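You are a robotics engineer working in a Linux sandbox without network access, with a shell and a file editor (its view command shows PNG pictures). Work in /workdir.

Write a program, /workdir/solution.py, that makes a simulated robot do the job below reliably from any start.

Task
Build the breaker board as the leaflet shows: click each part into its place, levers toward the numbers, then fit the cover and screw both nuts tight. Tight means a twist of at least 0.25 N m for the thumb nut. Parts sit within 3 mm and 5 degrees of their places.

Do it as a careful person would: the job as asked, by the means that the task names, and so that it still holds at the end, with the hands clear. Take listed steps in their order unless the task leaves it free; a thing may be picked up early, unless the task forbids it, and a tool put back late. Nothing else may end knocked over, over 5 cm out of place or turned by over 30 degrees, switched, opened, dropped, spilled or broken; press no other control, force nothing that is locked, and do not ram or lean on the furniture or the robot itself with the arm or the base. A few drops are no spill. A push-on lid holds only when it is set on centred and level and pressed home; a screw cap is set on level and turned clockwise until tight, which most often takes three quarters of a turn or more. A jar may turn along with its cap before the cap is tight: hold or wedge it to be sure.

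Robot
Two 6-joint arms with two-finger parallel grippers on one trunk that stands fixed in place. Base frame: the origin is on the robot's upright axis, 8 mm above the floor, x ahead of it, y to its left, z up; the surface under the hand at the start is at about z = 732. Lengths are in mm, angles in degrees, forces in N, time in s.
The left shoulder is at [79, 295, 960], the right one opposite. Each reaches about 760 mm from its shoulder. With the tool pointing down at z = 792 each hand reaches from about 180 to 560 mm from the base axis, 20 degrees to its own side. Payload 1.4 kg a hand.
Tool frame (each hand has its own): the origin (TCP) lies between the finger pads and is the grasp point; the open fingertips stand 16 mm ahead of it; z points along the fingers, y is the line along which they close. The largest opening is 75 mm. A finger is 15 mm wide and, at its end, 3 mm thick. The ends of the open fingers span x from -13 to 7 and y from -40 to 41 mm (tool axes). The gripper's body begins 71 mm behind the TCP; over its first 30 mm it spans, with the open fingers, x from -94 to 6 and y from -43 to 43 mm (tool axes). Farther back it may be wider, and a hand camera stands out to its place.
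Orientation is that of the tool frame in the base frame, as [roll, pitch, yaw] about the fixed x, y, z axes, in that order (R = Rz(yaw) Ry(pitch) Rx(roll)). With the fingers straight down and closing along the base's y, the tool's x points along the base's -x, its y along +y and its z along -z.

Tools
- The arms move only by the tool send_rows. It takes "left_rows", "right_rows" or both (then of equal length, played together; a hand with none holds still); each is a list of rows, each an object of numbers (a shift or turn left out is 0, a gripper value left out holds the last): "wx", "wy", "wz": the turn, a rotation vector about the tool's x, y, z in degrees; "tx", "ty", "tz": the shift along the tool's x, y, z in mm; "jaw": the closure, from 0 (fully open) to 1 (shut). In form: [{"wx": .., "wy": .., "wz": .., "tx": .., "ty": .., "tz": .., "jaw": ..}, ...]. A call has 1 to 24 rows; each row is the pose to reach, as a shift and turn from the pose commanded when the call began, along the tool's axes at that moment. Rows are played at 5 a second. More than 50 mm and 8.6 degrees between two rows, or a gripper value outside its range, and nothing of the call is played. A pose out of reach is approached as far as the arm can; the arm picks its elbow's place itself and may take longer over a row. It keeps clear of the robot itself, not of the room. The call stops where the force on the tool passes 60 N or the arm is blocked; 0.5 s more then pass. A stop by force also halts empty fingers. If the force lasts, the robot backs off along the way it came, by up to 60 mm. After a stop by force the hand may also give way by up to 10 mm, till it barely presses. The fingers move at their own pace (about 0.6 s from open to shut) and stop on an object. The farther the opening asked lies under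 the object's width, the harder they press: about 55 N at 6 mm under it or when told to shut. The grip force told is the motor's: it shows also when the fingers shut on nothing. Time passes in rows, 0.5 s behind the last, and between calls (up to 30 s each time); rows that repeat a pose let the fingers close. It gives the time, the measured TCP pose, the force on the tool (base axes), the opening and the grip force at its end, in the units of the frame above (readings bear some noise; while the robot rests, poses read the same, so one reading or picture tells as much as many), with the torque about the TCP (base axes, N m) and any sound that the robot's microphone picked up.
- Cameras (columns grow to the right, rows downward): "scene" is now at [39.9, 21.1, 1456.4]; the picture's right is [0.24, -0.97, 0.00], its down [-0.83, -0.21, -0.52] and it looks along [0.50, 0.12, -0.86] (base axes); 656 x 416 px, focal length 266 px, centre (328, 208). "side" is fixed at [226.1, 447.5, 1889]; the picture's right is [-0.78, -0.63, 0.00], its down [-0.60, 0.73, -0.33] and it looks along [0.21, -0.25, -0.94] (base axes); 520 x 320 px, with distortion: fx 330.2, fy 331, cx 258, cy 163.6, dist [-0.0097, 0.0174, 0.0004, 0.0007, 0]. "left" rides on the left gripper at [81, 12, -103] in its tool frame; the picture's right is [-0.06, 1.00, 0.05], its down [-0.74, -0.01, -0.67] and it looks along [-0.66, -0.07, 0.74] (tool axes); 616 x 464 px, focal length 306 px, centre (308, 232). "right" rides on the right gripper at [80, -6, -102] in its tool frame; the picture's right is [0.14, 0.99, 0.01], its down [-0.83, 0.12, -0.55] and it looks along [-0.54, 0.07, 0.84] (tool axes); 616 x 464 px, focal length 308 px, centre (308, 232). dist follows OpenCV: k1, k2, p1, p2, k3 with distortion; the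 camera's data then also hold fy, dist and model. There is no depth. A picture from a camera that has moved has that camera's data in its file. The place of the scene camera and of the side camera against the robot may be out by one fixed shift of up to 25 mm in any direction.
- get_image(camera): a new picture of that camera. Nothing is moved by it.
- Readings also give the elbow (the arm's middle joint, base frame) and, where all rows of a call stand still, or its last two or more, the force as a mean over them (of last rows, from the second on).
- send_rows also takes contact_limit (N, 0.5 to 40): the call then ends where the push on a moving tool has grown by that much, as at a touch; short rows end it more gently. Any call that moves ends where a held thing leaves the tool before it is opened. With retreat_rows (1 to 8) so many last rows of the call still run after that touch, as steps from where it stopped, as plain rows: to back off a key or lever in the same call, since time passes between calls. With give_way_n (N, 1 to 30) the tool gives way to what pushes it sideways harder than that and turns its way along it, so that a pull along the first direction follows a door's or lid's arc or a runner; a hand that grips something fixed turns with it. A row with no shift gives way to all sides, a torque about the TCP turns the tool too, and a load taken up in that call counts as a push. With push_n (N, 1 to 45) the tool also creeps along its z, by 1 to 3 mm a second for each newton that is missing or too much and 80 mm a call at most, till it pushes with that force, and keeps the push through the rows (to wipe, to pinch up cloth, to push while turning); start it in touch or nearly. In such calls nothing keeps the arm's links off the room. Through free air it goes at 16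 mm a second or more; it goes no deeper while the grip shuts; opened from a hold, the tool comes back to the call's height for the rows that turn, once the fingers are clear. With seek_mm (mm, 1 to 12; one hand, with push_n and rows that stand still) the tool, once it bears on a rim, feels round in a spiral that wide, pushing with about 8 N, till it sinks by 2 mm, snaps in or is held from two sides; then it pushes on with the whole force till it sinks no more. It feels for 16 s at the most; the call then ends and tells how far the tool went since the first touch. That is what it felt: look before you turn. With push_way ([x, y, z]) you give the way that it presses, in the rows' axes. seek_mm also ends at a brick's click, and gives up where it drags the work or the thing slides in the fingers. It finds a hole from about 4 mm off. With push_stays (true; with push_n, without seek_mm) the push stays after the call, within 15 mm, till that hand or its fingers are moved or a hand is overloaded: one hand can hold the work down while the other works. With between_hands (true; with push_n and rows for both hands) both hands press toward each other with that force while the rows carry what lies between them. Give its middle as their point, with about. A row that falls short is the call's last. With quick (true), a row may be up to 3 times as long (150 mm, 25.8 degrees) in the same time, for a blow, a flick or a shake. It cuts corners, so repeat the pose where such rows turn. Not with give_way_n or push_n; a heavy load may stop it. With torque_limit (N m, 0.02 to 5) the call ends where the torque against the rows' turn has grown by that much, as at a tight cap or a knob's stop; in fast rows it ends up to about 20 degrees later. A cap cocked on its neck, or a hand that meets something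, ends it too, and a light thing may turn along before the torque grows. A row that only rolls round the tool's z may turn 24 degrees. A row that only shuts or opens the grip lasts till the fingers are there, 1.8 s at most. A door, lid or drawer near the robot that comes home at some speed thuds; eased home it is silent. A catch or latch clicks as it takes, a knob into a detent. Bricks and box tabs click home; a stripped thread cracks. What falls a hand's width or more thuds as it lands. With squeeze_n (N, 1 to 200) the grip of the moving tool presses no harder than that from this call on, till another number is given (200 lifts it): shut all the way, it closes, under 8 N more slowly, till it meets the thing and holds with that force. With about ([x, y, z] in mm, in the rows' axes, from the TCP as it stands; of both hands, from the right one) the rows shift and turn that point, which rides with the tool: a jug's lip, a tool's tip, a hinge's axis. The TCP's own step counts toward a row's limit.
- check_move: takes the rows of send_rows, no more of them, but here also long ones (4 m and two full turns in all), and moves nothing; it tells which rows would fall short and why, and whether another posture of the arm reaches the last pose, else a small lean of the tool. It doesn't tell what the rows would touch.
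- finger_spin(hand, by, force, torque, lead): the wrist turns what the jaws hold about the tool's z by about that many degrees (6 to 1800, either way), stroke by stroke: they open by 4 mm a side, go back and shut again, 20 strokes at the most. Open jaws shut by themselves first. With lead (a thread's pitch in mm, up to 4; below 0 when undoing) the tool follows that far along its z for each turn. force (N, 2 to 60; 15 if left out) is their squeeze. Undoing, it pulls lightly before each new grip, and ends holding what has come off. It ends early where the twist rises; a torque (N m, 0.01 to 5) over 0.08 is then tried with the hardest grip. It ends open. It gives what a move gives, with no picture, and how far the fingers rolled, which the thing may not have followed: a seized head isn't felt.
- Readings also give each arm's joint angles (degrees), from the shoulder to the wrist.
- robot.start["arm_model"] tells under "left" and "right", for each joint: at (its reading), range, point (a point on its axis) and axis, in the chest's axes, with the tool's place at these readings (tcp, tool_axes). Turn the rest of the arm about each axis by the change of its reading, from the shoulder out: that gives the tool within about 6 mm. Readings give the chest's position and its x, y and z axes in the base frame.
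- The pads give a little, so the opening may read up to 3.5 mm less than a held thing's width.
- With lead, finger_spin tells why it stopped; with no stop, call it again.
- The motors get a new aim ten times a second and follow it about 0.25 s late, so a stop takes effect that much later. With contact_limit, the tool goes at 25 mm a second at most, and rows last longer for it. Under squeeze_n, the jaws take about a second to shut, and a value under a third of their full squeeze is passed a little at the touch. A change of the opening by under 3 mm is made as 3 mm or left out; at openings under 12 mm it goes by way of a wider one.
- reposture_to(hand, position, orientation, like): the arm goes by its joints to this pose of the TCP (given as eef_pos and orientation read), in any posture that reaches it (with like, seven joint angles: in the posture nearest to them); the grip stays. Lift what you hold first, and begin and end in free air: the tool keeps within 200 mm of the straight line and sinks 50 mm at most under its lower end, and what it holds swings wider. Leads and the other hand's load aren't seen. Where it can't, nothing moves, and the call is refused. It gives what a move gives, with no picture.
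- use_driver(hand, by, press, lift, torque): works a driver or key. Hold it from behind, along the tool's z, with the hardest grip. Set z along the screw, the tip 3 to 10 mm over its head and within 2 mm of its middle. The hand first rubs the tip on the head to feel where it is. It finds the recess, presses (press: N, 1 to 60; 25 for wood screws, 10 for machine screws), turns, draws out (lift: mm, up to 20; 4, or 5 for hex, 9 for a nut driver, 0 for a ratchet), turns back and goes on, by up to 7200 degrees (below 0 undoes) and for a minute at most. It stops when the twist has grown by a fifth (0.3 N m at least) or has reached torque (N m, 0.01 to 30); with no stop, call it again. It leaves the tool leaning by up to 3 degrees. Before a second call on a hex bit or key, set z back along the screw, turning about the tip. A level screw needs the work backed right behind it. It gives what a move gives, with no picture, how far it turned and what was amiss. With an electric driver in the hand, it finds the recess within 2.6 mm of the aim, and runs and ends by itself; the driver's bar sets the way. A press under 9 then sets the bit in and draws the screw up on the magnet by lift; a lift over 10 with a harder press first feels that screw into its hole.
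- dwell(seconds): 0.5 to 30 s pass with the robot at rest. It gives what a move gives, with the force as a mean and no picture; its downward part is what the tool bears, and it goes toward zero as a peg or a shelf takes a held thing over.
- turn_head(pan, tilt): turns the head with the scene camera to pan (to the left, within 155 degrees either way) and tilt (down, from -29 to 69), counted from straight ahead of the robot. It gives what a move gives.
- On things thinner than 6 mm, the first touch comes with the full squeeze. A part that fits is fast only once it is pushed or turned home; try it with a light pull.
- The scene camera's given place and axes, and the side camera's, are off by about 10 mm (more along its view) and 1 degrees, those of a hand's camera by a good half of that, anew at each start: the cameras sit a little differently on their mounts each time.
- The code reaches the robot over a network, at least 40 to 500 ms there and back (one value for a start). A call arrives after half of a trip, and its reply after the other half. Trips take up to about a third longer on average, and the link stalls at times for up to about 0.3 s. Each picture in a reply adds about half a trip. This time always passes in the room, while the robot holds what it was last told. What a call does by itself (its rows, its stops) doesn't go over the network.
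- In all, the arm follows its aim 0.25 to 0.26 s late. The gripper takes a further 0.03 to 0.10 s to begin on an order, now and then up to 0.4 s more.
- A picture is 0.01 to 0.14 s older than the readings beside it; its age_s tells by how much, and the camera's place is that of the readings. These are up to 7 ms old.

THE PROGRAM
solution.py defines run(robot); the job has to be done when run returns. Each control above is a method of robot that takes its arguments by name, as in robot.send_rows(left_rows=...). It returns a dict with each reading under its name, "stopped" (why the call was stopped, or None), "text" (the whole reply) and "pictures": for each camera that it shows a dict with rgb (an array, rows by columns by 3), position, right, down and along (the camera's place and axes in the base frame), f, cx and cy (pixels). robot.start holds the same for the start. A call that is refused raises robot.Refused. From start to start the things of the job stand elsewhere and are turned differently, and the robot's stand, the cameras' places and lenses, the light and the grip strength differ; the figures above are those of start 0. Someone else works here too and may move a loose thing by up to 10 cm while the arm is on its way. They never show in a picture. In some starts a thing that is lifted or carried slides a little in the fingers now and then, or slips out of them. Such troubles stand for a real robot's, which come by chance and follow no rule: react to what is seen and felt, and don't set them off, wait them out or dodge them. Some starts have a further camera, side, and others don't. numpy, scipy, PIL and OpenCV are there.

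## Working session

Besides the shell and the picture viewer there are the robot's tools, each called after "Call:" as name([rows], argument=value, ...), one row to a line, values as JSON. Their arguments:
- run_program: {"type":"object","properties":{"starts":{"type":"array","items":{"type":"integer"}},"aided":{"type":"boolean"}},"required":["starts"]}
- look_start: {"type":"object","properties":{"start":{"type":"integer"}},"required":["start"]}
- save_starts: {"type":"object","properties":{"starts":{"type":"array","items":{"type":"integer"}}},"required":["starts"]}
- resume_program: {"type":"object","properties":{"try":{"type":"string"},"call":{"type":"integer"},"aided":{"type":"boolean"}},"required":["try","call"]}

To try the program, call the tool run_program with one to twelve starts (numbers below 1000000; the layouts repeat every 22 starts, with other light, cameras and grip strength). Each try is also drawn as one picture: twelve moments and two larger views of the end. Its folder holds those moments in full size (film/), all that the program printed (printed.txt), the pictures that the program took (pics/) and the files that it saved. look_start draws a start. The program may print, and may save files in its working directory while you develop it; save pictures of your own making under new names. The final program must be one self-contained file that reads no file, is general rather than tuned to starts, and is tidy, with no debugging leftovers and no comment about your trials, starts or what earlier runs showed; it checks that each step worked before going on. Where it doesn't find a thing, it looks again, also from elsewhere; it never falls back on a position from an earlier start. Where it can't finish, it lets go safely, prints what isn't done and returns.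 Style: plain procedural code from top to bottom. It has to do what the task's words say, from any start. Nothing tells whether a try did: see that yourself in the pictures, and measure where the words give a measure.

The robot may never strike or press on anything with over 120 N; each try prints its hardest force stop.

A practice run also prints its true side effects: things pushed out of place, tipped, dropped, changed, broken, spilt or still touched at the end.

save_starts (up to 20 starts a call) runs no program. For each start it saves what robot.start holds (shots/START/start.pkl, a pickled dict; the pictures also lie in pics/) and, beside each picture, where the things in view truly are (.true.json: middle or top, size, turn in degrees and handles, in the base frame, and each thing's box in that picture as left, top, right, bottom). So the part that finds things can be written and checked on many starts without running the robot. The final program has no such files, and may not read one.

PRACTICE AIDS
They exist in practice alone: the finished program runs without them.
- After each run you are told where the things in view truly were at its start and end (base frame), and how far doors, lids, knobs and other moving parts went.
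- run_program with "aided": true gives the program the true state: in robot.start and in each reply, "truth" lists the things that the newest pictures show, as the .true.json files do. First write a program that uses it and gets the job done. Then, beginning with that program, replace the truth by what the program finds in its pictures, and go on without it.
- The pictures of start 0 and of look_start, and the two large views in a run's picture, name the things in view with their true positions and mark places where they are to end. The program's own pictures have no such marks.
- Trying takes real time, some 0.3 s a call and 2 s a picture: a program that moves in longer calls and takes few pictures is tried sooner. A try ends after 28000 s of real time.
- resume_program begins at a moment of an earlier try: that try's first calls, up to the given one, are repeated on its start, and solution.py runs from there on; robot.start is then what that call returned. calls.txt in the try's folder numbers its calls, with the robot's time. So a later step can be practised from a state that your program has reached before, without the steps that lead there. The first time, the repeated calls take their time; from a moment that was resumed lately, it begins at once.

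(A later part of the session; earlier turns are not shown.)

```bash
cd /workdir && cat src/10_geometry.py src/20_shapes.py src/25_parts.py
```

```text
"""Builds the breaker board: bars, modules, cover and thumb nuts, in the leaflet's order.

Lengths are in mm and angles in degrees. A pose is a 4 x 4 matrix; a twist is a small
change of a pose in its own axes (three shifts, three turns).
"""
from contextlib import suppress
from itertools import product
from types import SimpleNamespace as Record

import cv2
import numpy as np
from scipy.spatial.distance import cdist
from scipy.spatial.transform import Rotation

S = Record()
HANDS = ('left', 'right')
OTHER = {'left': 'right', 'right': 'left'}
SIDE = {'left': 1, 'right': -1}


# ---------------------------------------------------------------- poses

def turn(vector):
    return cv2.Rodrigues(np.radians(np.asarray(vector, float)))[0]


def pose(place=(0, 0, 0), axes=np.eye(3)):
    T = np.eye(4)
    T[:3, :3], T[:3, 3] = axes, place
    return T


def shift(x, y, z):
    return pose((x, y, z))


def rot(axis, angle):
    """Turn about x, y or z (0, 1, 2); an array of angles gives an array of poses."""
    angle = np.radians(angle)
    i, j = (axis + 1) % 3, (axis + 2) % 3
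    T = np.zeros(np.shape(angle) + (4, 4))
    T[..., axis, axis] = T[..., 3, 3] = 1
    T[..., i, i] = T[..., j, j] = np.cos(angle)
    T[..., j, i] = np.sin(angle)
    T[..., i, j] = -T[..., j, i]
    return T


def inv(T):
    return np.linalg.inv(T)


def nudge(change):
    return pose(change[:3], turn(change[3:6]))


def twist(T):
    return np.r_[T[:3, 3], Rotation.from_matrix(T[:3, :3]).as_rotvec(degrees=True)]


def carry(T, points):
    return points @ np.swapaxes(T[..., :3, :3], -1, -2) + (T[..., None, :3, 3] if T.ndim > 2 else T[:3, 3])


def adjoint(T):
    """Takes a twist in the frame T into the frame that T is given in."""
    A = np.zeros((6, 6))
    A[:3, :3] = A[3:, 3:] = T[:3, :3]
    A[:3, 3:] = np.radians(np.cross(T[:3, 3], T[:3, :3].T).T)
    return A


def between(A, B, part):
    return pose(A[:3, 3] + part * (B[:3, 3] - A[:3, 3]), A[:3, :3] @ turn(part * twist(inv(A) @ B)[3:]))


def size(v):
    return np.linalg.norm(v, axis=-1)


def unit(v):
    return v / (size(v)[..., None] + 1e-12)


def ramp(x, zero, one):
    return np.clip((x - zero) / (one - zero), 0, 1)


def wrap(angle):
    return (angle + 180) % 360 - 180


def bearing(v):
    return np.degrees(np.arctan2(v[..., 1], v[..., 0]))


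def corners(low, high):
    return np.array([[x, y, z] for x in (low[0], high[0]) for y in (low[1], high[1]) for z in (low[2], high[2])], float)


# ---------------------------------------------------------------- arms

UPPER_ARM, FOREARM, WRIST, TOOL = 264.0, (245.0, 60.0), 74.0, (44.0, 0.0, 166.3)
FLANGE = rot(1, 90)
JOINT_AXES = (2, 1, 1, 1, 2, 0)
MASSES = ((1, 1.5, (0, 0, 132)), (2, 1.0, (122, 0, 55)), (3, 0.47, (50, 0, 50)), (4, 0.4, (0, 0, 0)), (5, 0.75, (70, 0, 0)))
SHOULDER = {hand: np.array([60.0, 300.0 * SIDE[hand], 960.0]) for hand in HANDS}


def links(hand, q):
    """Frames of the six joints and of the tool; q is swing, shoulder, elbow, pitch, yaw, roll."""
    q = np.asarray(q, float)
    steps = ((SHOULDER[hand], 2), ((20, 0, 0), 1), ((0, 0, UPPER_ARM), 1),
             ((FOREARM[0], 0, FOREARM[1]), 1), ((WRIST, 0, 0), 2), ((0, 0, 0), 0))
    T, frames = np.eye(4), []
    for i, (place, axis) in enumerate(steps):
        T = T @ pose(place) @ rot(axis, q[..., i])
        frames.append(T)
    return frames + [T @ (FLANGE @ pose(TOOL))]


def forward(hand, q):
    return links(hand, q)[-1]


def inverse(hand, T):
    """Joint angles for tool poses; the arm is stretched where they are out of reach."""
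    wrist = T[..., :3, 3] - T[..., :3, :3] @ np.array(TOOL) - SHOULDER[hand]
    swing = bearing(wrist)
    A = rot(2, -swing) @ T @ FLANGE.T
    pitch = np.arctan2(-A[..., 2, 0], A[..., 0, 0])
    x = size(wrist[..., :2]) - 20 - WRIST * np.cos(pitch)
    z = wrist[..., 2] + WRIST * np.sin(pitch)
    span, fore = np.hypot(x, z), np.hypot(*FOREARM)
    span = np.clip(span, 30, UPPER_ARM + fore - 0.01)
    shoulder = np.arctan2(x, z) - np.arccos((span ** 2 + UPPER_ARM ** 2 - fore ** 2) / (2 * span * UPPER_ARM))
    elbow = np.arccos((span ** 2 - UPPER_ARM ** 2 - fore ** 2) / (2 * UPPER_ARM * fore)) - np.arctan2(*FOREARM)
    rest = [shoulder, elbow, pitch - shoulder - elbow, np.arcsin(np.clip(A[..., 1, 0], -1, 1)),
            np.arctan2(-A[..., 1, 2], A[..., 1, 1])]
    return np.stack([swing] + [np.degrees(angle) for angle in rest], -1)


def jacobian(hand, q):
    """The tool's twist for one degree of each joint."""
    frames = links(hand, q)
    back = inv(frames[-1])
    return np.stack([adjoint(back @ frames[i])[:, 3 + axis] for i, axis in enumerate(JOINT_AXES)], 1)


def weight_torques(hand, q):
    """About what the arm's own weight puts on each joint, in N m."""
    frames, torques = links(hand, q), np.zeros(6)
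    for link, mass, centre in MASSES:
        place = carry(frames[link], np.array(centre))
        for i, axis in enumerate(JOINT_AXES[:link + 1]):
            lever = place - frames[i][:3, 3]
            torques[i] += 0.00981 * mass * (lever[0] * frames[i][1, axis] - lever[1] * frames[i][0, axis])
    return torques


def tool_down(place, heading=0.0, tilt=0.0):
    """A tool pose with the fingers down, then tilted toward the heading."""
    return pose(place) @ rot(2, heading) @ rot(1, 180 - tilt)


# ---------------------------------------------------------------- shapes

PAINTS = ('table', 'grey', 'white', 'slate', 'steel', 'black', 'brass', 'brass top', 'hole',
          'red', 'orange', 'yellow', 'green', 'blue', 'purple')
ROUND = -1


def solid_edges(index, low, high, bevel, spacing):
    """Rows of: place, direction, the two faces' normals, rounding and solid, along each edge."""
    rows, axes = [], np.eye(3)
    flat = high[2] - low[2] < 0.3
    if bevel == ROUND:
        middle, radius = (low + high) / 2, (high[0] - low[0]) / 2
        for angle in np.linspace(0, 2 * np.pi, 24 if radius > 8 else 12 if radius > 2.7 else 6, endpoint=False):
            out = np.array([np.cos(angle), np.sin(angle), 0])
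            for z, up in ((high[2], 1), (low[2], -1))[:1 if flat else 2]:
                rows.append(np.r_[middle[:2] + radius * out[:2], z, np.cross(axes[2], out), out, up * axes[2], 0, index])
        for z in np.arange(low[2] + 2, high[2] - 1, 2.5):
            for way in (1, -1):
                rows.append(np.r_[middle[:2], z, way * axes[2], np.zeros(6), radius, index])
        return rows
    for k in range(3):
        i, j = (k + 1) % 3, (k + 2) % 3
        length = high[k] - low[k] - (0, 2, 1)[k] * bevel
        count = 0 if length < 2.9 else int(np.ceil(min(length / spacing, 7.1 * np.sqrt(length) / spacing) - 0.013))
        for a, b in ((-1, -1), (-1, 1), (1, -1), (1, 1)):
            if flat and (a * axes[i] + b * axes[j])[2] < 0:
                continue
            radius = bevel if k == 0 and b > 0 else 0
            for n in range(count):
                place = np.zeros(3)
                place[k] = low[k] + (k == 1) * bevel + length * (n + 0.5) / count
                place[i] = high[i] - radius if a > 0 else low[i] + radius
                place[j] = high[j] - radius if b > 0 else low[j] + radius
                rows.append(np.r_[place, axes[k], a * axes[i], b * axes[j], radius, index])
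    return rows


def make_shape(solids, spacing=3.0):
    """A solid is (paint, x0, x1, y0, y1, z0, z1, r): a box whose top edges along x are rounded by r,
    or an upright cylinder where r is ROUND."""
    numbers = np.array([solid[1:] for solid in solids], float)
    ends = np.sort(numbers[:, :6].reshape(-1, 3, 2))
    low, high, bevel = ends[..., 0], ends[..., 1], numbers[:, 6]
    edges = np.array([row for i in range(len(solids)) for row in solid_edges(i, low[i], high[i], bevel[i], spacing)])
    hulls = [edges[(edges[:, 13] == i) & (edges[:, 12] == 0), :3] if bevel[i] == ROUND else corners(low[i], high[i])
             for i in range(len(solids))]
    least, most = np.minimum(low.min(0), 0), high.max(0)
    return Record(solids=solids, low=low, high=high, round=np.flatnonzero(bevel == ROUND), edges=edges, hulls=hulls,
                  paint=np.array([PAINTS.index(solid[0]) for solid in solids]),
                  box=corners(least, most), middle=(least + most) / 2)


def cast(shape, eye, rays):
    """First hits of rays in the shape's frame: distance in ray lengths, solid (-1: none) and face."""
    rays = np.where(np.abs(rays) < 1e-9, 1e-9, rays)
    near, far = [], []
    for k in range(3):
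        a = (shape.low[:, k] - eye[k]) / rays[:, k, None]
        b = (shape.high[:, k] - eye[k]) / rays[:, k, None]
        near.append(np.minimum(a, b))
        far.append(np.maximum(a, b))
    for i in shape.round:
        start = eye[:2] - (shape.low[i, :2] + shape.high[i, :2]) / 2
        a, b = (rays[:, :2] ** 2).sum(1), rays[:, :2] @ start
        root = b * b - a * (start @ start - (shape.high[i, 0] - shape.low[i, 0]) ** 2 / 4)
        root = np.sign(root) * np.sqrt(np.abs(root))
        near[0][:, i] = near[1][:, i] = (-b - root) / a
        far[0][:, i] = far[1][:, i] = (-b + root) / a
    enter = np.maximum(np.maximum(near[0], near[1]), near[2])
    enter[(enter > np.minimum(np.minimum(far[0], far[1]), far[2])) | (enter < 0)] = 1e6
    solid, each = enter.argmin(1), np.arange(len(rays))
    distance = enter[each, solid]
    return distance, np.where(distance < 1e6, solid, -1), np.argmax([n[each, solid] for n in near], 0)


# ---------------------------------------------------------------- the kit, at its usual size

RAIL_Y, PLATE_TOP, STUD_X, SOCKET_X, SOCKET_Y, COVER_TOP = -12.0, 7.8, 136.0, 60.0, 50.0, 49.7
NOSE_TOP, BAR_TOP, STUD_TOP, NUT_TOP = 64.3, 27.9, 70.4, 15.0
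NUT_WIDTH, THREAD, PITCH = 23.4, 6.0, 0.9
MODULES = {'main switch': ('red', 18.7), 'earth leakage unit': ('yellow', 18.7), 'surge arrester': ('purple', 8.8),
           'stove breaker': ('orange', 8.8), 'geyser breaker': ('green', 8.8), 'plug breaker': ('blue', 8.8),
           'light breaker': ('white', 8.8), 'blanking module': ('black', 8.8)}
BARS = {'neutral bar': 'blue', 'earth bar': 'green'}
STEPS = (('neutral bar', -SOCKET_X), ('earth bar', SOCKET_X), ('main switch', -100), ('earth leakage unit', -60),
         ('surge arrester', -30), ('stove breaker', -10), ('geyser breaker', 10), ('plug breaker', 30), ('plug breaker', 50),
         ('light breaker', 70), ('light breaker', 90), ('blanking module', 110), ('cover', 0), ('nut', -STUD_X), ('nut', STUD_X))


def seats_of(kind, only=None):
    """The poses on the plate that count as the place of a kind of part."""
    y = 0 if kind == 'cover' else SOCKET_Y if kind in BARS else RAIL_Y
    step = 30 if kind == 'nut' else 180 if kind in BARS or kind == 'blanking module' else 360
    return [pose(np.multiply((x, y, PLATE_TOP + COVER_TOP * (kind == 'nut')), S.scale)) @ rot(2, angle)
            for name, x in STEPS if name == kind and only in (None, x) for angle in range(0, 360, step)]


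def plate_solids():
    top = PLATE_TOP - 0.2
    solids = [('slate', -150, 150, -75, 75, 2, top, 0), ('white', -120.2, 120.2, -65.6, -54.4, top, top + 0.1, 0),
              ('steel', -126.2, 126.2, RAIL_Y - 17.4, RAIL_Y + 17.4, top, 15.2, 1.6)]
    for k in (-1, 1):
        solids += [('black', x - 0.5, x + 0.5, RAIL_Y + 22 * k, RAIL_Y + 38 * k, top, 18.7, 0)
                   for x in (-120, -80, *range(-40, 121, 20))]
        solids += [('black', -140, 140, 67.9 * k, 71.2 * k, top, 9.5, 0), ('black', -140, 140, 67.8 * k, 68.4 * k, 9.5, 13.4, 0)]
        solids += [('steel', k * STUD_X - r, k * STUD_X + r, RAIL_Y - r, RAIL_Y + r, low, high, ROUND)
                   for r, low, high in ((5.5, top, 54.6), (2.9, 54.6, STUD_TOP))]
        x, y = k * SOCKET_X, SOCKET_Y
        for j in (-1, 1):
            for out, low, high in ((0, top, 11.1), (2.25, 11.1, 13.4)):
                solids += [('black', x - 35.5 - out, x + 35.5 + out, y + j * (6.45 + out), y + j * 9.3, low, high, 0),
                           ('black', x + j * (35.5 + out), x + j * 38.3, y - 9.3, y + 9.3, low, high, 0)]
    return solids


def module_solids(paint, w):
    solids = [('grey', -w, w, -40, 40, 6.2, 44, 0), ('grey', -w, w, -40, -18, 0, 6.2, 0), ('grey', -w, w, 18, 40, 0, 6.2, 0),
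              (paint, -w - 0.15, w + 0.15, -22.5, 22.5, 44, NOSE_TOP, 3.4)]
    if paint != 'black':
        solids += [('black' if paint == 'white' else paint, 3.3 - w, w - 3.3, -13.8, -8.1, NOSE_TOP, 73, 1),
                   ('black', 2 - w, w - 2, -15, -3, NOSE_TOP, NOSE_TOP + 0.1, 0),
                   ('white', 0.5 - w, w - 0.5, 6.8, 15.3, NOSE_TOP, NOSE_TOP + 0.1, 0)]
    return solids


def cover_solids():
    top, under, near, far = COVER_TOP, COVER_TOP - 2.7, RAIL_Y - 23.6, RAIL_Y + 23.6
    solids = [('white', -150, 150, far, 75, under, top, 0), ('white', -150, 150, -75, near, under, top, 0),
              ('white', -44, 44, 30.5, 43.2, top, 68, 1.5)]
    for k in (-1, 1):
        solids += [('white', 120.9 * k, 150 * k, near, far, under, top, 0), ('white', -150, 150, 72 * k, 75 * k, 0, under, 0),
                   ('white', 147 * k, 150 * k, -72, 72, 0, under, 0),
                   ('black', k * STUD_X - 3.7, k * STUD_X + 3.7, RAIL_Y - 3.7, RAIL_Y + 3.7, top, top + 0.1, ROUND)]
    for paint, first, last in (('red', 1, 2), ('yellow', 3, 4), ('purple', 5, 5), ('orange', 6, 6), ('green', 7, 7),
                               ('blue', 8, 8), ('blue', 9, 9), ('black', 12, 12)):
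        solids.append((paint, 20 * first - 139.2, 20 * last - 120.8, -44.2, -40, top, top + 0.1, 0))
    return solids


def make_shapes():
    shapes = {kind: make_shape(module_solids(*look)) for kind, look in MODULES.items()}
    for kind, paint in BARS.items():
        shapes[kind] = make_shape([(paint, -35, 35, -5.7, 5.7, 0, 19.8, 0), ('brass', -32.1, 32.1, -3.6, 3.6, 19.8, BAR_TOP, 0)]
                                  + [('steel', x - 2.6, x + 2.6, -2.6, 2.6, 28.5, 28.6, ROUND) for x in range(-25, 26, 10)], 2.5)
    shapes['plate'], shapes['cover'] = make_shape(plate_solids(), 5.0), make_shape(cover_solids(), 4.0)
    shapes['nut'] = make_shape([(paint, -r, r, -r, r, low, high, ROUND) for paint, r, low, high in (
        ('brass', 12.7, 4, 13.4), ('brass top', 11.3, 14.8, 14.9), ('hole', 3.3, 14.9, NUT_TOP), ('brass', 8, 0, 4))])
    return shapes


def finger_shape(gap):
    """The open fingers' outline as the hand's own camera sees it."""
    lines = (((7, 2.9, 16), (7, 7.7, -10.9), (0, 1, 0), 10), ((7, 7.7, -10.9), (7, 15.6, -30), (0, 1, 0), 14),
             ((7, 0.05, 16), (-5.8, 0.05, 16), (0, -1, 1), 4), ((-5.8, 0.05, 16), (-36.8, 1.35, -20), (0, -1, 0), 16),
             ((7, 0.05, 16), (7, 2.9, 16), (0, 0, 1), 3))
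    rows = []
    for mirror in ([1, 1, 1], [1, -1, 1]):
        for a, b, out, count in lines:
            a, b = ((np.array(end) + [0, gap / 2, 0]) * mirror for end in (a, b))
            rows += [np.r_[a + (b - a) * (i + 1) / (count + 1), unit(b - a), 0, 0, 0, np.multiply(out, mirror), 0, 0]
                     for i in range(count)]
    return Record(edges=np.array(rows), low=None, paint=[PAINTS.index('black'), 0])


def gripper_hulls(gap):
    """Convex pieces that cover the fingers and the gripper's body."""
    tip = [(x, y, z) for z, back, thick in ((16, -6, 3), (-11, -30, 8)) for x in (back, 7) for y in (0, thick)]
    middle = [(x, y, z) for z, back, thick in ((-11, -30, 8), (-37, -64, 19)) for x in (back, 7) for y in (0, thick)]
    root = [(x, y, z) for z, back, thick in ((-37, -64, 19), (-46, -96, 26), (-70, -96, 30)) for x in (back, 8) for y in (-1, thick)]
    return [(np.array(piece) + [0, gap / 2, 0]) * [1, k, 1] for piece in (tip, middle, root) for k in (-1, 1)] + [
        corners((-96, -50, -90), (9, 50, -53))]
```

```bash
cd /workdir && sed -n 1,22p src/30_vision.py; grep -n "def sight\|def look\|def swing\|def spread\|def line\|def rake" src/*.py; grep -n "\bsight\b" src/30_vision.py; grep -n "\bspread\b" src/*.py; grep -n "\bline\b" src/*.py; grep -n "\brake\b" src/*.py; sed -n 218,225p src/30_vision.py; sed -n 18,32p src/50_motion.py; for p in 25_parts.py:94 45_finding.py:113 60_planning.py:58 75_fitting.py:162 75_fitting.py:184 75_fitting.py:198 78_survey.py:14 90_begin.py:12; do sed -n "${p#*:}p" src/${p%:*}; done
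```

```text
# ---------------------------------------------------------------- pictures

def told_pose(picture):
    axes = np.c_[picture['right'], picture['down'], picture['along']]
    return pose(picture['position'], Rotation.from_matrix(axes).as_matrix())


def make_view(picture, white):
    """A picture with its colour cast taken out, and the camera's data."""
    rgb = cv2.GaussianBlur(picture['rgb'].astype(np.float32), (0, 0), 0.6)
    burnt = ramp(rgb.min(2, keepdims=True), 205, 245)
    rgb = (rgb / (white * (1 - burnt) + burnt)).astype(np.float32)
    hue, saturation, value = cv2.split(cv2.cvtColor(cv2.GaussianBlur(rgb, (0, 0), 0.6), cv2.COLOR_RGB2HSV))
    return Record(rgb=rgb, hue=hue, saturation=saturation * value / (value + 4), value=value, maps={},
                  told=told_pose(picture), f=picture['f'],
                  centre=np.array([picture['cx'], picture['cy']]) - 0.5, free=np.ones(value.shape, np.float32),
                  table=(30.0, 0.38, 110.0))


def project(view, points):
    return view.f * points[..., :2] / np.maximum(points[..., 2:], 5) + view.centre

src/40_estimate.py:27:def spread(T, doubts):
src/40_estimate.py:252:def look(hand, wanted=(), landmarks=2):
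src/45_finding.py:40:def sight_lines(view, kind):
src/50_motion.py:93:def line(hand, start, end, step):
src/50_motion.py:99:def swing(start, end):
src/70_handling.py:35:def sight(hand, thing, needed=True):
src/70_handling.py:207:def rake(hand, thing, hold, tip, way):
92:    sight = unit(E[:, :3] - eye)
93:    first, second = (sight * E[:, 6:9]).sum(1) < 0, (sight * E[:, 9:12]).sum(1) < 0
95:    E, sight, crease = E[rows], sight[rows], (first & second)[rows]
97:    across = unit(np.cross(E[:, 3:6], sight))
src/30_vision.py:190:        spread = np.linalg.cholesky(np.cov(elite.T) + 1e-5 * np.eye(6))
src/30_vision.py:191:        tries = elite[S.random.integers(0, 25, 400) ** 2 // 25] + 0.6 * S.random.normal(size=(400, 6)) @ spread.T
src/40_estimate.py:27:def spread(T, doubts):
src/40_estimate.py:142:    return spread(pose(thing.shape.middle * S.scale, T[:3, :3].T), [along, along, upward, tipping, tipping, turning])
src/70_handling.py:93:    assign(thing, hand, nudge(miss) @ inv(tool), spread(tool, [1.5, 0.7, 1.5, 1.5, 2, 1.5]))
src/70_handling.py:103:    creep, slide = (spread(inv(load.place.value), doubts) for doubts in ([0.2, 0.1, 0.2, 0.2, 0.4, 0.2], [4, 0.5, 4, 1, 8, 1]))
src/75_fitting.py:34:    slid over a divider till its lower edge meets the next one. Further attempts spread along the line of sight."""
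src/45_finding.py:130:    lines = sorted((line for view in views for line in sight_lines(view, thing.kind)), key=lambda line: -line[0])
src/50_motion.py:93:def line(hand, start, end, step):
src/50_motion.py:105:    play({hand: lead(hand, line(hand, tool_of(hand), T, step))}, None if gap is None else {hand: gap})
src/50_motion.py:160:    path = line(hand, tool_of(hand), T, 6)
src/60_planning.py:52:    """Where a thing can be pinched: the point, the turn that lays y along the closing line, width, cost and use."""
src/60_planning.py:393:        S.lane = cv2.line(lane.copy(), *(tuple(cell) for cell in cells(way[::7]).astype(int).tolist()), 1, int(130 / CELL))
src/70_handling.py:20:    path = line(hand, tool_of(hand), start, 22) + [joints_for(hand, step) for step in across] + line(hand, end, T, 18)
src/75_fitting.py:34:    slid over a divider till its lower edge meets the next one. Further attempts spread along the line of sight."""
src/60_planning.py:387:        rake = plan_rake(thing, others[:count]) if min(gripped, least - extra) > 14 else Record(cost=np.inf)
src/60_planning.py:388:        if extra + min(gripped, rake.cost + 8) < least:
src/60_planning.py:389:            least = extra + min(gripped, rake.cost + 8)
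src/60_planning.py:390:            best, blocker = (best, others[count - 1]) if count else (rake, None)
src/70_handling.py:207:def rake(hand, thing, hold, tip, way):
src/80_job.py:10:        rake(plan.hand, plan.thing, plan.hold, plan.tip, plan.way)
    miss = offsets[each, choice] - edges.J @ step
    agree = ramp(worth[each, choice], 0.05, 0.4) * ramp(np.abs(miss), 1.6, 0.7)
    telling = np.where(edges.paint[0] != edges.paint[1], 1, 0.3)
    off = twist(inv(expected) @ T)
    return Record(T=T, scale=S.scale, H=H, g=g - H @ step, match=agree @ telling / telling.sum(), count=telling.sum(),
                  strain=off @ prior @ off, edges=edges, weight=weight)


    S.snapped = S.snapped or 'snap' in reply.get('text', '').partition('heard')[2]
    if 'heard' in reply.get('text', '') and 'clock' not in reply: log('HEARD in picture')  #DEV
    return reply


def note_reply(reply):
    for hand, arm in S.arms.items():
        q = inverse(hand, read_pose(reply, hand))
        note_travel(arm, np.clip(arm.q, q - BACKLASH, q + BACKLASH))
        arm.gap, arm.force = reply[hand + '_finger_gap'], np.array(reply[hand + '_wrist_force'])
    S.reply = reply
    return listen(reply)


def friction(hand, q):
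    root = [(x, y, z) for z, back, thick in ((-37, -64, 19), (-46, -96, 26), (-70, -96, 30)) for x in (back, 8) for y in (-1, thick)]
        fit.worth += {'plate': len(fitted_parts()) / 100, 'cover': 0.1, 'light breaker': -0.1, 'blanking module': -0.1}.get(thing.kind, 0)
                + [((0, y, z), across_x, 2 * w, cost, 'move') for y, z, cost in ((0, 42, 0), (0, 56, 1), (-28, 35, 2), (28, 35, 2))]
    """Opens or shuts the jaws with the arm at ease, then turns the tool round the nut to an angle; gives the twist that it feels."""
    for count in range(8 + int(360 * nut.place.value[2, 3] - 360 * (PLATE_TOP + COVER_TOP) * S.scale) // int(PITCH * np.ptp(angles))):
    nut.fast = any(stroke(hand, nut, angle, True, squeeze_n=200) > np.median(idle) + 0.4 for angle in angles.mean() + np.arange(8, -17, -4))
    turns, tilts, extras = (grid.ravel() for grid in np.meshgrid(np.arange(-60, 61, 15), np.arange(-25, 41, 5), np.arange(-90, 181, 30)))
                              mount=add_unknown(inv(start) @ told_pose(robot.start['pictures'][hand]), [3.5, 3.5, 8.0, 0.5, 0.5, 0.5]))
```

```bash
cd /workdir && cat src/75_fitting.py src/80_job.py src/90_begin.py
```

```text
# ---------------------------------------------------------------- fitting parts to the plate

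SCATTER = np.array([(0, 0), (-1, 0.3), (1, -0.3), (-2.2, -0.4), (2.2, 0.4), (-0.4, -1.2), (0.4, 1.2), (0, 0),
                    (-3.4, 0.4), (3.4, -0.4), (-1.8, 1.3), (1.8, -1.3), (-2, -1.8), (2, 1.8)])
PUSHES = (15, 24, 32, 39, 46, 52)
SEAT_DOUBT = np.diag([0.8, 0.6, 0.3, 0.3, 0.3, 0.5]) ** 2


def heights_of(kind):
    """How high over its seat a part meets the rims round it, and under what height it has surely passed them."""
    return np.multiply({'cover': (16, 3.5), 'nut': (13, 9)}.get(kind, (4.5, 2.5) if kind in BARS else (11, 5.5)), S.scale)


def watch_board(view, closely):
    """Makes sure of the board's place by the plate and, looking closely, by the parts on it."""
    marks = [S.plate] + [part for part in fitted_parts() if closely and part.kind != 'nut']
    for along, turning in ((0.3, 0.1), (6, 2)):
        add_doubt(S.plate.place, level_doubt(S.plate, S.plate.place.value, along, turning))
        large = [track(view, mark) for mark in marks if mark.kind in LARGE]
        if any([track(view, mark) for mark in marks if mark.kind not in LARGE] + large) or False not in large:
            return
    S.doubted.append(S.plate)
    raise Setback("the board isn't where it was")


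def offset_from(seat, hand):
    """Sees how far the load is off its seat, along the plate's axes."""
    watch_board(watch_load(hand, needed=True), closely=load_of(hand).kind in ('cover', 'nut'))
    return (inv(pose_of(S.plate)) @ pose_of(load_of(hand)) - seat)[:3, 3]


def set_in(hand, seat):
    """Lowers the load past the rims round its seat. A module leans away from its neighbour, so that it can be
    slid over a divider till its lower edge meets the next one. Further attempts spread along the line of sight."""
    thing = load_of(hand)
    module, (rim, deep) = thing.kind in MODULES, heights_of(thing.kind)
    drop, within = (4.5, 1.0) if module else (7, 0.8)

    def over(x, y, height):
        return pose_of(S.plate) @ over_seat(thing.kind, seat, (x, y, height)) @ inv(thing.place.value)

    aside = module * min(9, (STUD_X * S.scale - seat[0, 3]) / 4)
    for _ in range(3):
        travel(hand, raised(hand, over(aside, 0, 0)))
        offset_from(seat, hand)
        settle(hand, raised(hand, over(aside, 0, 0)), 3, upward=12, turning=1.5, tries=3)
        glide(hand, over(3 * module, 0, rim + drop + 1), 10)
        if tool_of(hand)[2, 3] < over(0, 0, rim + drop + 16)[2, 3]:
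            break
        log('  CAUGHT', offset(seat, thing))  #DEV
    else:
        raise Setback(f'the {thing.kind} catches on its way down')
    sight_line = rot(2, bearing((inv(pose_of(S.plate)) @ tool_of(hand))[:3, 0]))[:2, :2]
    for scatter in SCATTER[:5 if module else None] @ sight_line.T:
        foot = carry(thing.place.value, np.array([0, RAIL_Y, COVER_TOP]) * (thing.kind == 'cover'))
        arc = adjoint(inv(pose(foot, (inv(tool_of(hand)) @ pose_of(S.plate))[:3, :3]))) @ jacobian(hand, S.arms[hand].q)[:, 1]
        x, y = scatter + module * (arc[:2] / arc[2] * (-1.6, 1.5) - (0.5, 0))
        for _ in range(4):
            offset_from(seat, hand)
            if settle(hand, over(x, y, rim), within, foot, 2.2, 0.35 if thing.kind == 'cover' else 0.6, drop, 4) == 0:
                break
        log('  ABOVE', scatter, offset(seat, thing), arc[:2] / arc[2])  #DEV
        bear_down(hand, tool_of(hand)[2, 3] - over(0, 0, rim - 7)[2, 3], foot)
        for force in (2.5, 4, 4, 0) if module else (0,):
            press(hand, over(*scatter * (not module), deep - 4), (0, 0, -4), foot)
            miss = offset_from(seat, hand)
            log('  DOWN', thing.kind, hand, force, offset(seat, thing))  #DEV
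            if miss[2] < deep + 2 * (module and size(miss[:2]) < 1) and size(miss[:2]) < 6 or S.snapped:
                return foot
            way = -pose_of(S.plate)[:3, :3] @ (np.sign(miss) * np.eye(3)[int(miss[2] < rim - 2 or abs(miss[1]) > 1.8)])
            if force:
                press(hand, pose(2 * way - (0, 0, 2)) @ tool_of(hand), force * way - (0, 0, 2), foot)
        glide(hand, shift(0, 0, rim + 8 - miss[2]) @ tool_of(hand), 6)
        glide(hand, over(3 * module, 0, rim + drop + 1), 10)
    raise Setback(f"the {thing.kind} won't go into its place")


def push(hand, forces, foot):
    """Pushes down harder and harder till a snap is heard, then eases off."""
    q = S.arms[hand].q
    drag, sag = friction(hand, q)
    for force in forces:
        if not S.snapped:
            strains = [straining(hand, q, (0, 0, less - force), foot) for less in (5, 0, 0, 0, 8)]
            play({hand: list(q + sag + np.eye(6)[1] * drag + strains)}, rest=0)
            log('  press', force, S.arms[hand].force, S.snapped)  #DEV
    play({hand: swing(inverse(hand, S.arms[hand].aim), q + sag)})


def missing_parts(view):
    watch_board(view, closely=False)
    shown = ('cover', 'nut') if part_at('cover', 0) else KIT
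    fits = [(part, match_thing(view, part)) for part in fitted_parts() if part.kind in shown]
    log('  BOARD', ['%s %.2f/%d' % (p.kind[:3], f.match, f.count) for p, f in fits if f and f.count > 15])  #DEV
    return [part for part, fit in fits if fit and fit.count > 25 and fit.match < 0.3]


def check_board(hand):
    """Makes sure that the parts in sight have stayed in their places."""
    for part in missing_parts(look(hand, landmarks=0)):
        log('MISSING?', part.kind)  #DEV
        if part in missing_parts(view_of(hand, middle_of(part)[:2], 300)):
            S.doubted.append(part)
            raise Setback(f"the {part.kind} isn't in its place")


def click_in(hand, seat):
    """Sets the load in and presses it home; the cover only has to lie on the plate. A part that wasn't heard
    to click has to stand a light pull, and is pressed once more."""
    thing, S.snapped = load_of(hand), False
    foot = set_in(hand, seat)
    press(hand, pose_of(S.plate) @ seat @ inv(thing.place.value), (0, 0, -5), foot)
    push(hand, (12,) if thing.kind == 'cover' else PUSHES, foot)
    home, thing.fast = tool_of(hand), S.snapped or thing.kind == 'cover'
    if thing.kind == 'cover' and offset_from(seat, hand)[2] > 2.5:
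        raise Setback("the cover doesn't lie on the plate")
    if not thing.fast:
        glide(hand, shift(0, 0, 10) @ home, 4)
        if offset_from(seat, hand)[2] > 5:
            raise Setback(f"the {thing.kind} didn't click")
        glide(hand, home, 4)
    log('  SEATED', thing.kind, hand, offset(seat, thing), S.snapped, inv(thing.place.value)[:3, 2:].T.ravel())  #DEV
    assign(thing, S.plate, seat, SEAT_DOUBT)
    let_go(hand, grips_of(thing).widths[thing.grip])
    glide(hand, raised(hand, tool_of(hand)))
    check_board(hand)
    return thing.fast


def press_home(part):
    """Presses a part that lies in its place with the shut fingertips, till it clicks or shows that it can't sink."""
    T, tip, S.snapped = pose_of(part), np.array([7.0, 0, 16]), False
    top = carry(T, np.multiply((0, 0, BAR_TOP) if part.kind in BARS else (0, 3, NOSE_TOP), S.scale))
    tools = [tool_down(top, bearing(T[:3, 0]) + flip, tilt) @ pose(-tip) for flip in (0, 180) for tilt in (12, 20, 28)]
    hand, tool = min(product(HANDS, tools), key=lambda option: posture_cost(*option))
    set_tips_on(hand, part, inv(T) @ tool, tip)
    push(hand, PUSHES, tip)
    part.fast = True
    log('  HOME', part.kind, hand, S.snapped, carry(inv(pose_of(part)) @ tool_of(hand), tip))  #DEV
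    withdraw(hand, part, 75)
    return True


def thread_on(hand, seat):
    """Slips a nut over its stud, down to where the thread begins."""
    nut, S.snapped = load_of(hand), False
    set_in(hand, seat)
    assign(nut, S.plate, shift(0, 0, THREAD) @ seat, np.diag([0.5, 0.5, 2, 0.5, 0.5, 1]) ** 2)
    let_go(hand, S.arms[hand].gap - 10)
    glide(hand, raised(hand, tool_of(hand)))
    check_board(hand)
    return False


def round_nut(nut, angle):
    """The tool round a nut on its stud, turned by an angle from where the fingers have most room."""
    place = nut.place.value[:3, 3] + (0, 0, NUT_TOP * S.scale + 8.5)
    return pose_of(S.plate) @ tool_down(place, 180 * (place[0] > 0) + angle) @ shift(6, 0, 0)


def stroke(hand, nut, angle, shut, **options):
    """Opens or shuts the jaws with the arm at ease, then turns the tool round the nut to an angle; gives the twist that it feels."""
    arm = S.arms[hand]
    if size(twist(inv(read_pose(S.reply, hand)) @ arm.aim)[3:]) > 2.4:
        relax(hand)
    start = bearing((inv(round_nut(nut, 0)) @ tool_of(hand))[0, :3])
    path = [joints_for(hand, round_nut(nut, step)) for step in np.linspace(start, angle, 2 + int(abs(angle - start) / 15))[1:]]
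    aims = [inverse(hand, arm.aim)] + lead(hand, path)
    return play({hand: aims}, {hand: 0 if shut else NUT_WIDTH * S.scale + 9}, 1, quick=True, **options)[hand + '_torque'][2]


def tighten(nut):
    """Runs a nut down by some strokes and tries its hold; tells whether it is tight."""
    checkpoint('tighten')  #DEV
    angles = np.arange(-30, 31, 5)
    costs = {hand: np.minimum(posture_cost(hand, round_nut(nut, angles)), 20) for hand in HANDS}
    hand = min(HANDS, key=lambda hand: costs[hand].sum())
    angles = angles[costs[hand] <= max(np.sort(costs[hand])[4], 19)]
    travel(hand, shift(0, 0, 22) @ round_nut(nut, angles.mean()), NUT_WIDTH * S.scale + 16)
    watch_board(look(hand, landmarks=0), closely=True)
    settle(hand, round_nut(nut, angles.mean()), 2, upward=4, turning=3, drop=16, tries=4)
    bear_down(hand, tool_of(hand)[2, 3] - round_nut(nut, 0)[2, 3], (0, 0, 8))
    idle = [0.1]
    for count in range(8 + int(360 * nut.place.value[2, 3] - 360 * (PLATE_TOP + COVER_TOP) * S.scale) // int(PITCH * np.ptp(angles))):
        stroke(hand, nut, angles[-1], False)
        if count % 8 == 0:
            watch_board(look(hand, landmarks=0), closely=True)
        settle(hand, round_nut(nut, angles[-1]), 3.5, upward=2.5, turning=6, tries=2)
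        log('  stroke', count, twist(inv(round_nut(nut, angles[-1])) @ tool_of(hand))[:3], idle[-1])  #DEV
        try:
            idle.append(stroke(hand, nut, angles[0], True, squeeze_n=30, torque_limit=0.2))
        except Setback:
            break
        if idle[-1] > np.median(idle) + 0.2 or S.arms[hand].gap < NUT_WIDTH * S.scale - 4:
            break
        nut.place.value[2, 3] = max(nut.place.value[2, 3] - PITCH * np.ptp(angles) / 360, (PLATE_TOP + COVER_TOP) * S.scale)
    stroke(hand, nut, angles.mean() + 12, False)
    nut.fast = any(stroke(hand, nut, angle, True, squeeze_n=200) > np.median(idle) + 0.4 for angle in angles.mean() + np.arange(8, -17, -4))
    log('  TIGHT', nut.fast, count, S.reply[hand + '_torque'], np.median(idle), S.arms[hand].gap)  #DEV
    let_go(hand, NUT_WIDTH * S.scale - 10)
    glide(hand, raised(hand, tool_of(hand)))
    check_board(hand)
    return nut.fast
# ---------------------------------------------------------------- the job


def carry_out(plan):
    """Makes the planned move; tells whether it ends with the thing in a hand."""
    log('PLAN', describe(plan))  #DEV
    if np.isinf(plan.cost):
        raise Setback(f'no hand can get at the {plan.thing.kind}')
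    if plan.grip is None:
        rake(plan.hand, plan.thing, plan.hold, plan.tip, plan.way)
    elif plan.thing.kind == 'cover' and plan.spot is not None:
        draw(plan.thing, {plan.hand: plan.grip}, plan.spot)
    else:
        pick(plan.hand, plan.thing, plan.grip)
        if plan.spot is not None:
            put_down(plan.hand, plan.spot)
            plan.thing.tried = 0.0
    return plan.thing.parent in HANDS


def bring_plate():
    """Clears a thing out of the plate's lane, or draws the plate once the lane is clear; tells whether it is there."""
    checkpoint('plate')  #DEV
    drag, S.station = S.drag, S.drag.path[-1]
    if size((pose_of(S.plate) - S.station)[:2, 3]) < 25:
        S.lane = np.zeros(GRID, np.uint8)
        return True
    drag.path = slide_path(S.plate, pose_of(S.plate), S.station)
    S.lane = lane_of(drag)
    crossed = things_in(S.lane)
    log('DRAG', S.station[:3, 3], drag.cost, [t.kind for t in crossed])  #DEV
    for thing in sorted(crossed, key=lambda thing: grip_costs(thing, pose_of(thing), obstacles(thing)).min()):
        plan = plan_next(thing, seats_of(thing.kind), direct=False)
        if np.isfinite(plan.cost):
            return carry_out(plan)
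    draw(S.plate, drag.grips, S.station)
    return False


def steps_left():
    return [step for step in STEPS if not getattr(part_at(*step), 'fast', False)]


def advance():
    """Does the next thing that brings a part to its place; tells whether it is there. Either nut may go first."""
    checkpoint(*steps_left()[:1])  #DEV
    for part in fitted_parts():
        if not part.fast:
            return tighten(part) if part.kind == 'nut' else press_home(part)
    if not steps_left():
        return True
    S.station, (kind, x) = pose_of(S.plate), steps_left()[0]
    seats = [seat for step in (steps_left() if kind == 'nut' else [(kind, x)]) for seat in seats_of(*step)]
    loose = [thing for thing in known_things() if thing.kind == kind and thing.parent is not S.plate]
    plan = min((plan_next(thing, seats) for thing in loose), key=lambda plan: plan.cost)
    if not carry_out(plan):
        return False
    thing = plan.thing
    if grips_of(thing).uses[thing.grip] == 'pass':
        pass_over(thing.parent, seats)
    seat = min(seats, key=lambda seat: fit_costs(thing, [seat])[HANDS.index(thing.parent), thing.grip])
    return (thread_on if kind == 'nut' else click_in)(thing.parent, seat)


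def persist(step, *arguments):
    """Repeats a step till it tells that it is done, and sets things right after each setback."""
    setbacks, upset = 0, False
    for _ in range(25):
        try:
            if upset:
                recover()
            upset = False
            if step(*arguments):
                return
        except (Setback, S.robot.Refused, ValueError):
            log('SETBACK', sys.exc_info()[1], traceback.format_exc() * isinstance(sys.exc_info()[1], ValueError))  #DEV
            setbacks, upset = setbacks + 1, True
            if setbacks > D.most: raise  #DEV
            if setbacks > 9:
                raise
    raise Setback('a step is getting nowhere')
def begin(robot):
    vars(S).clear()
    S.robot, S.random, S.shapes, S.snapped = robot, np.random.default_rng(1), make_shapes(), False
    S.doubt, S.unknowns, S.things, S.arms, S.scale = np.zeros((0, 0)), [], [], {}, 1.0
    S.doubted, S.first_views, S.ground, S.grips, S.pairs, S.lane = [], [], None, {}, None, np.zeros(GRID, np.uint8)
    S.turns = np.array([pose(axes=axes) for axes in Rotation.from_quat(S.random.normal(size=(6000, 4))).as_matrix()])
    S.size, S.table = add_unknown(np.array([1.0]), [0.05]), add_unknown(np.array([738.0]), [10.0])
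    for hand in HANDS:
        start = read_pose(robot.start, hand)
        S.arms[hand] = Record(aim=start, q=inverse(hand, start), sag=np.zeros(6), casts=[], drift=add_unknown(np.eye(4), DRIFT),
                              bend=add_unknown(np.zeros(10), [1.0, 1.2, 1.5, 2.0, 2.0, 2.5, 0.15, 0.2, 0.5, 0.5]),
                              mount=add_unknown(inv(start) @ told_pose(robot.start['pictures'][hand]), [3.5, 3.5, 8.0, 0.5, 0.5, 0.5]))
    note_reply(robot.start)
    for hand in HANDS:
        learn_mount(take_view(hand, robot.start['pictures'][hand]))
    for kind in KIT:
        add_thing(kind)
    S.plate = S.things[KIT.index('plate')]


def build():
    """Works through the leaflet; a part that has come off again is fitted anew."""
    persist(find_all)
    against_truth(S.robot.start.get('truth'))  #DEV
    learn_ground()
    S.drag = plan_drag()
    persist(bring_plate)
    for _ in range(2 * len(STEPS)):
        if steps_left():
            persist(advance)


def run(robot):
    robot = Spy(robot)  #DEV
    begin(robot)
    try:
        build()
    except Exception as trouble:
        log(traceback.format_exc())  #DEV
        print(f'Giving up: {trouble}.')
    for _ in range(3):
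        with suppress(Setback, robot.Refused, ValueError):
            free_hands()
            for hand in HANDS:
                park(hand)
            break
    print(f'Not done: {", ".join(kind for kind, _ in steps_left())}.' if steps_left() else 'The board is built.')
```

```bash
cd /workdir && cp -r src /tmp/src_before_tidy && sed -n 86,100p src/30_vision.py && sed -n 380,394p src/60_planning.py && sed -n 108,116p src/45_finding.py && sed -n 50,62p src/60_planning.py && sed -n 10,20p src/78_survey.py && grep -n "\.edges" src/*.py && grep -n "\.told" dev/*.py | cut -c1-120
```

```text
    return view.maps[paint, blur]


def facing_edges(shape, eye):
    """Edge points that the shape itself doesn't hide: rows, places, the way across and the paints on both sides."""
    E = shape.edges
    sight = unit(E[:, :3] - eye)
    first, second = (sight * E[:, 6:9]).sum(1) < 0, (sight * E[:, 9:12]).sum(1) < 0
    rows = np.flatnonzero(first | second | ~E[:, 6:9].any(1))
    E, sight, crease = E[rows], sight[rows], (first & second)[rows]
    outward = unit(E[:, 6:9] + E[:, 9:12])
    across = unit(np.cross(E[:, 3:6], sight))
    across *= np.where((across * outward).sum(1) < 0, -1, 1)[:, None]
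    X = E[:, :3] + E[:, 12:13] * np.where(crease[:, None], outward, across)
    if shape.low is None:
    way = np.linspace(middle, middle + 130 * unit(SHOULDER[HANDS[int(middle[1] < 0)]][:2] - middle), 8)
    others = [other for other in known_things() if other.parent == 'table' and other not in (thing, S.plate, *waiting)]
    others.sort(key=lambda other: cdist(way, carry(pose_of(other), other.shape.edges[:, :3] * S.scale)[:, :2]).min())
    blocker = None
    for count in range(min(len(others), 3) + 1 if len(waiting) < 3 else 1):
        extra = sum(30 if other.kind == 'cover' else 9 for other in others[:count])
        gripped = grip_costs(thing, pose_of(thing), obstacles(thing, *others[:count]), thing.tried).min() if count else np.inf
        rake = plan_rake(thing, others[:count]) if min(gripped, least - extra) > 14 else Record(cost=np.inf)
        if extra + min(gripped, rake.cost + 8) < least:
            least = extra + min(gripped, rake.cost + 8)
            best, blocker = (best, others[count - 1]) if count else (rake, None)
    if blocker:
        lane = S.lane
        S.lane = cv2.line(lane.copy(), *(tuple(cell) for cell in cells(way[::7]).astype(int).tolist()), 1, int(130 / CELL))
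        aside = plan_next(blocker, seats_of(blocker.kind), False, (thing, *waiting))
        fit = fit_shape(view, thing.shape, T, doubt, hiding(view, thing, T), good=0.85)
        if fit is None or fit.match < 0.3:
            break
        fit.paint, fit.shown = paint_score(view, thing, fit.T)
        fit.worth = fit.match + 0.5 * fit.paint - 4 / fit.count - ramp(fit.shown, 0.8 if thing.kind in LARGE else 0.95, 0)
        fit.worth += {'plate': len(fitted_parts()) / 100, 'cover': 0.1, 'light breaker': -0.1, 'blanking module': -0.1}.get(thing.kind, 0)
        fits.append(fit)
        T = fit.T @ rot(2, 180)
    return fits

def grip_families(kind):
    """Where a thing can be pinched: the point, the turn that lays y along the closing line, width, cost and use."""
    across_x, across_y, across_z = rot(2, 90), np.eye(4), rot(0, 90)
    if kind in MODULES:
        w = MODULES[kind][1]
        return ([((0, 0, 56), across_y, 45, 0, 'fit')]
                + [((k * w, 0, 58.5), across_y, 45, 0.5 + 2 * k ** 2, 'fit') for k in (0, 0.4, -0.4, 0.65, -0.65)]
                + [((0, y, z), across_x, 2 * w, cost, 'move') for y, z, cost in ((0, 42, 0), (0, 56, 1), (-28, 35, 2), (28, 35, 2))]
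                + [((x, y, 22), across_z, 44, 2, 'move') for x in (0.4 * w, -0.4 * w) for y in (-35, 35)])
    if kind in BARS:
        return ([((x, 0, 18), across_y, 11.4, abs(x) / 6, 'fit') for x in (0, -7, 7)]
                + [((x, y, 14), across_z, BAR_TOP, abs(x) / 25, 'pass') for x in (0, -23, 23) for y in (-4, 4)])

def view_of(hand, place, distance=370.0, aside=0.0):
    """Takes a picture that looks down on a place of the table, past the hand's fingers; from farther off where it must."""
    mount = S.arms[hand].mount.value
    turns, tilts, extras = (grid.ravel() for grid in np.meshgrid(np.arange(-60, 61, 15), np.arange(-25, 41, 5), np.arange(-90, 181, 30)))
    tools = rot(2, bearing(place - SHOULDER[hand][:2]) + turns) @ rot(1, 180 - tilts)
    rays = tools[:, :3, :3] @ mount[:3, :3] @ unit(np.array([0, -0.3, 1]))
    tools[:, :3, 3] = np.r_[place, table_z()] - rays * (distance + extras[:, None]) - tools[:, :3, :3] @ mount[:3, 3]
    costs = posture_cost(hand, tools) + np.abs(tilts) / 8 + np.abs(turns - aside) / 15 + np.abs(extras) / 30
    costs[(tools[:, 2, 3] < table_z() + CARRY_HEIGHT + 20) | (tools[:, 0, 3] > 580)] = np.inf
    if np.isfinite(costs.min()):
src/30_vision.py:91:    E = shape.edges
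src/40_estimate.py:199:    shape.edges[:, :3] /= S.scale
src/60_planning.py:382:    others.sort(key=lambda other: cdist(way, carry(pose_of(other), other.shape.edges[:, :3] * S.scale)[:, :2]).min())
dev/dims.py:9:            A=adjoint(inv(W)@V[i].tool@shift(-44,0,-120));obs.append([V[i],k,T,inv(V[i].told)@W,A@np.diag(
dev/dims.py:32:pickle.dump([(o[6],o[0].i,o[0].hand,o[0].q,o[0].tool,o[0].told,o[0].r[o[0].hand+'_wrist_force'],o[0].r[o[
dev/fing.py:13:    v=hand_view(pic);T=pose(r[h+'_eef_pos'],Rotation.from_euler('xyz',r[h+'_orientation'],degrees=True).a
dev/off0.py:34:        grip_mask(v,inv(v.tool)@v.told,75);learn_table(v,v.free);V.append(v)
```

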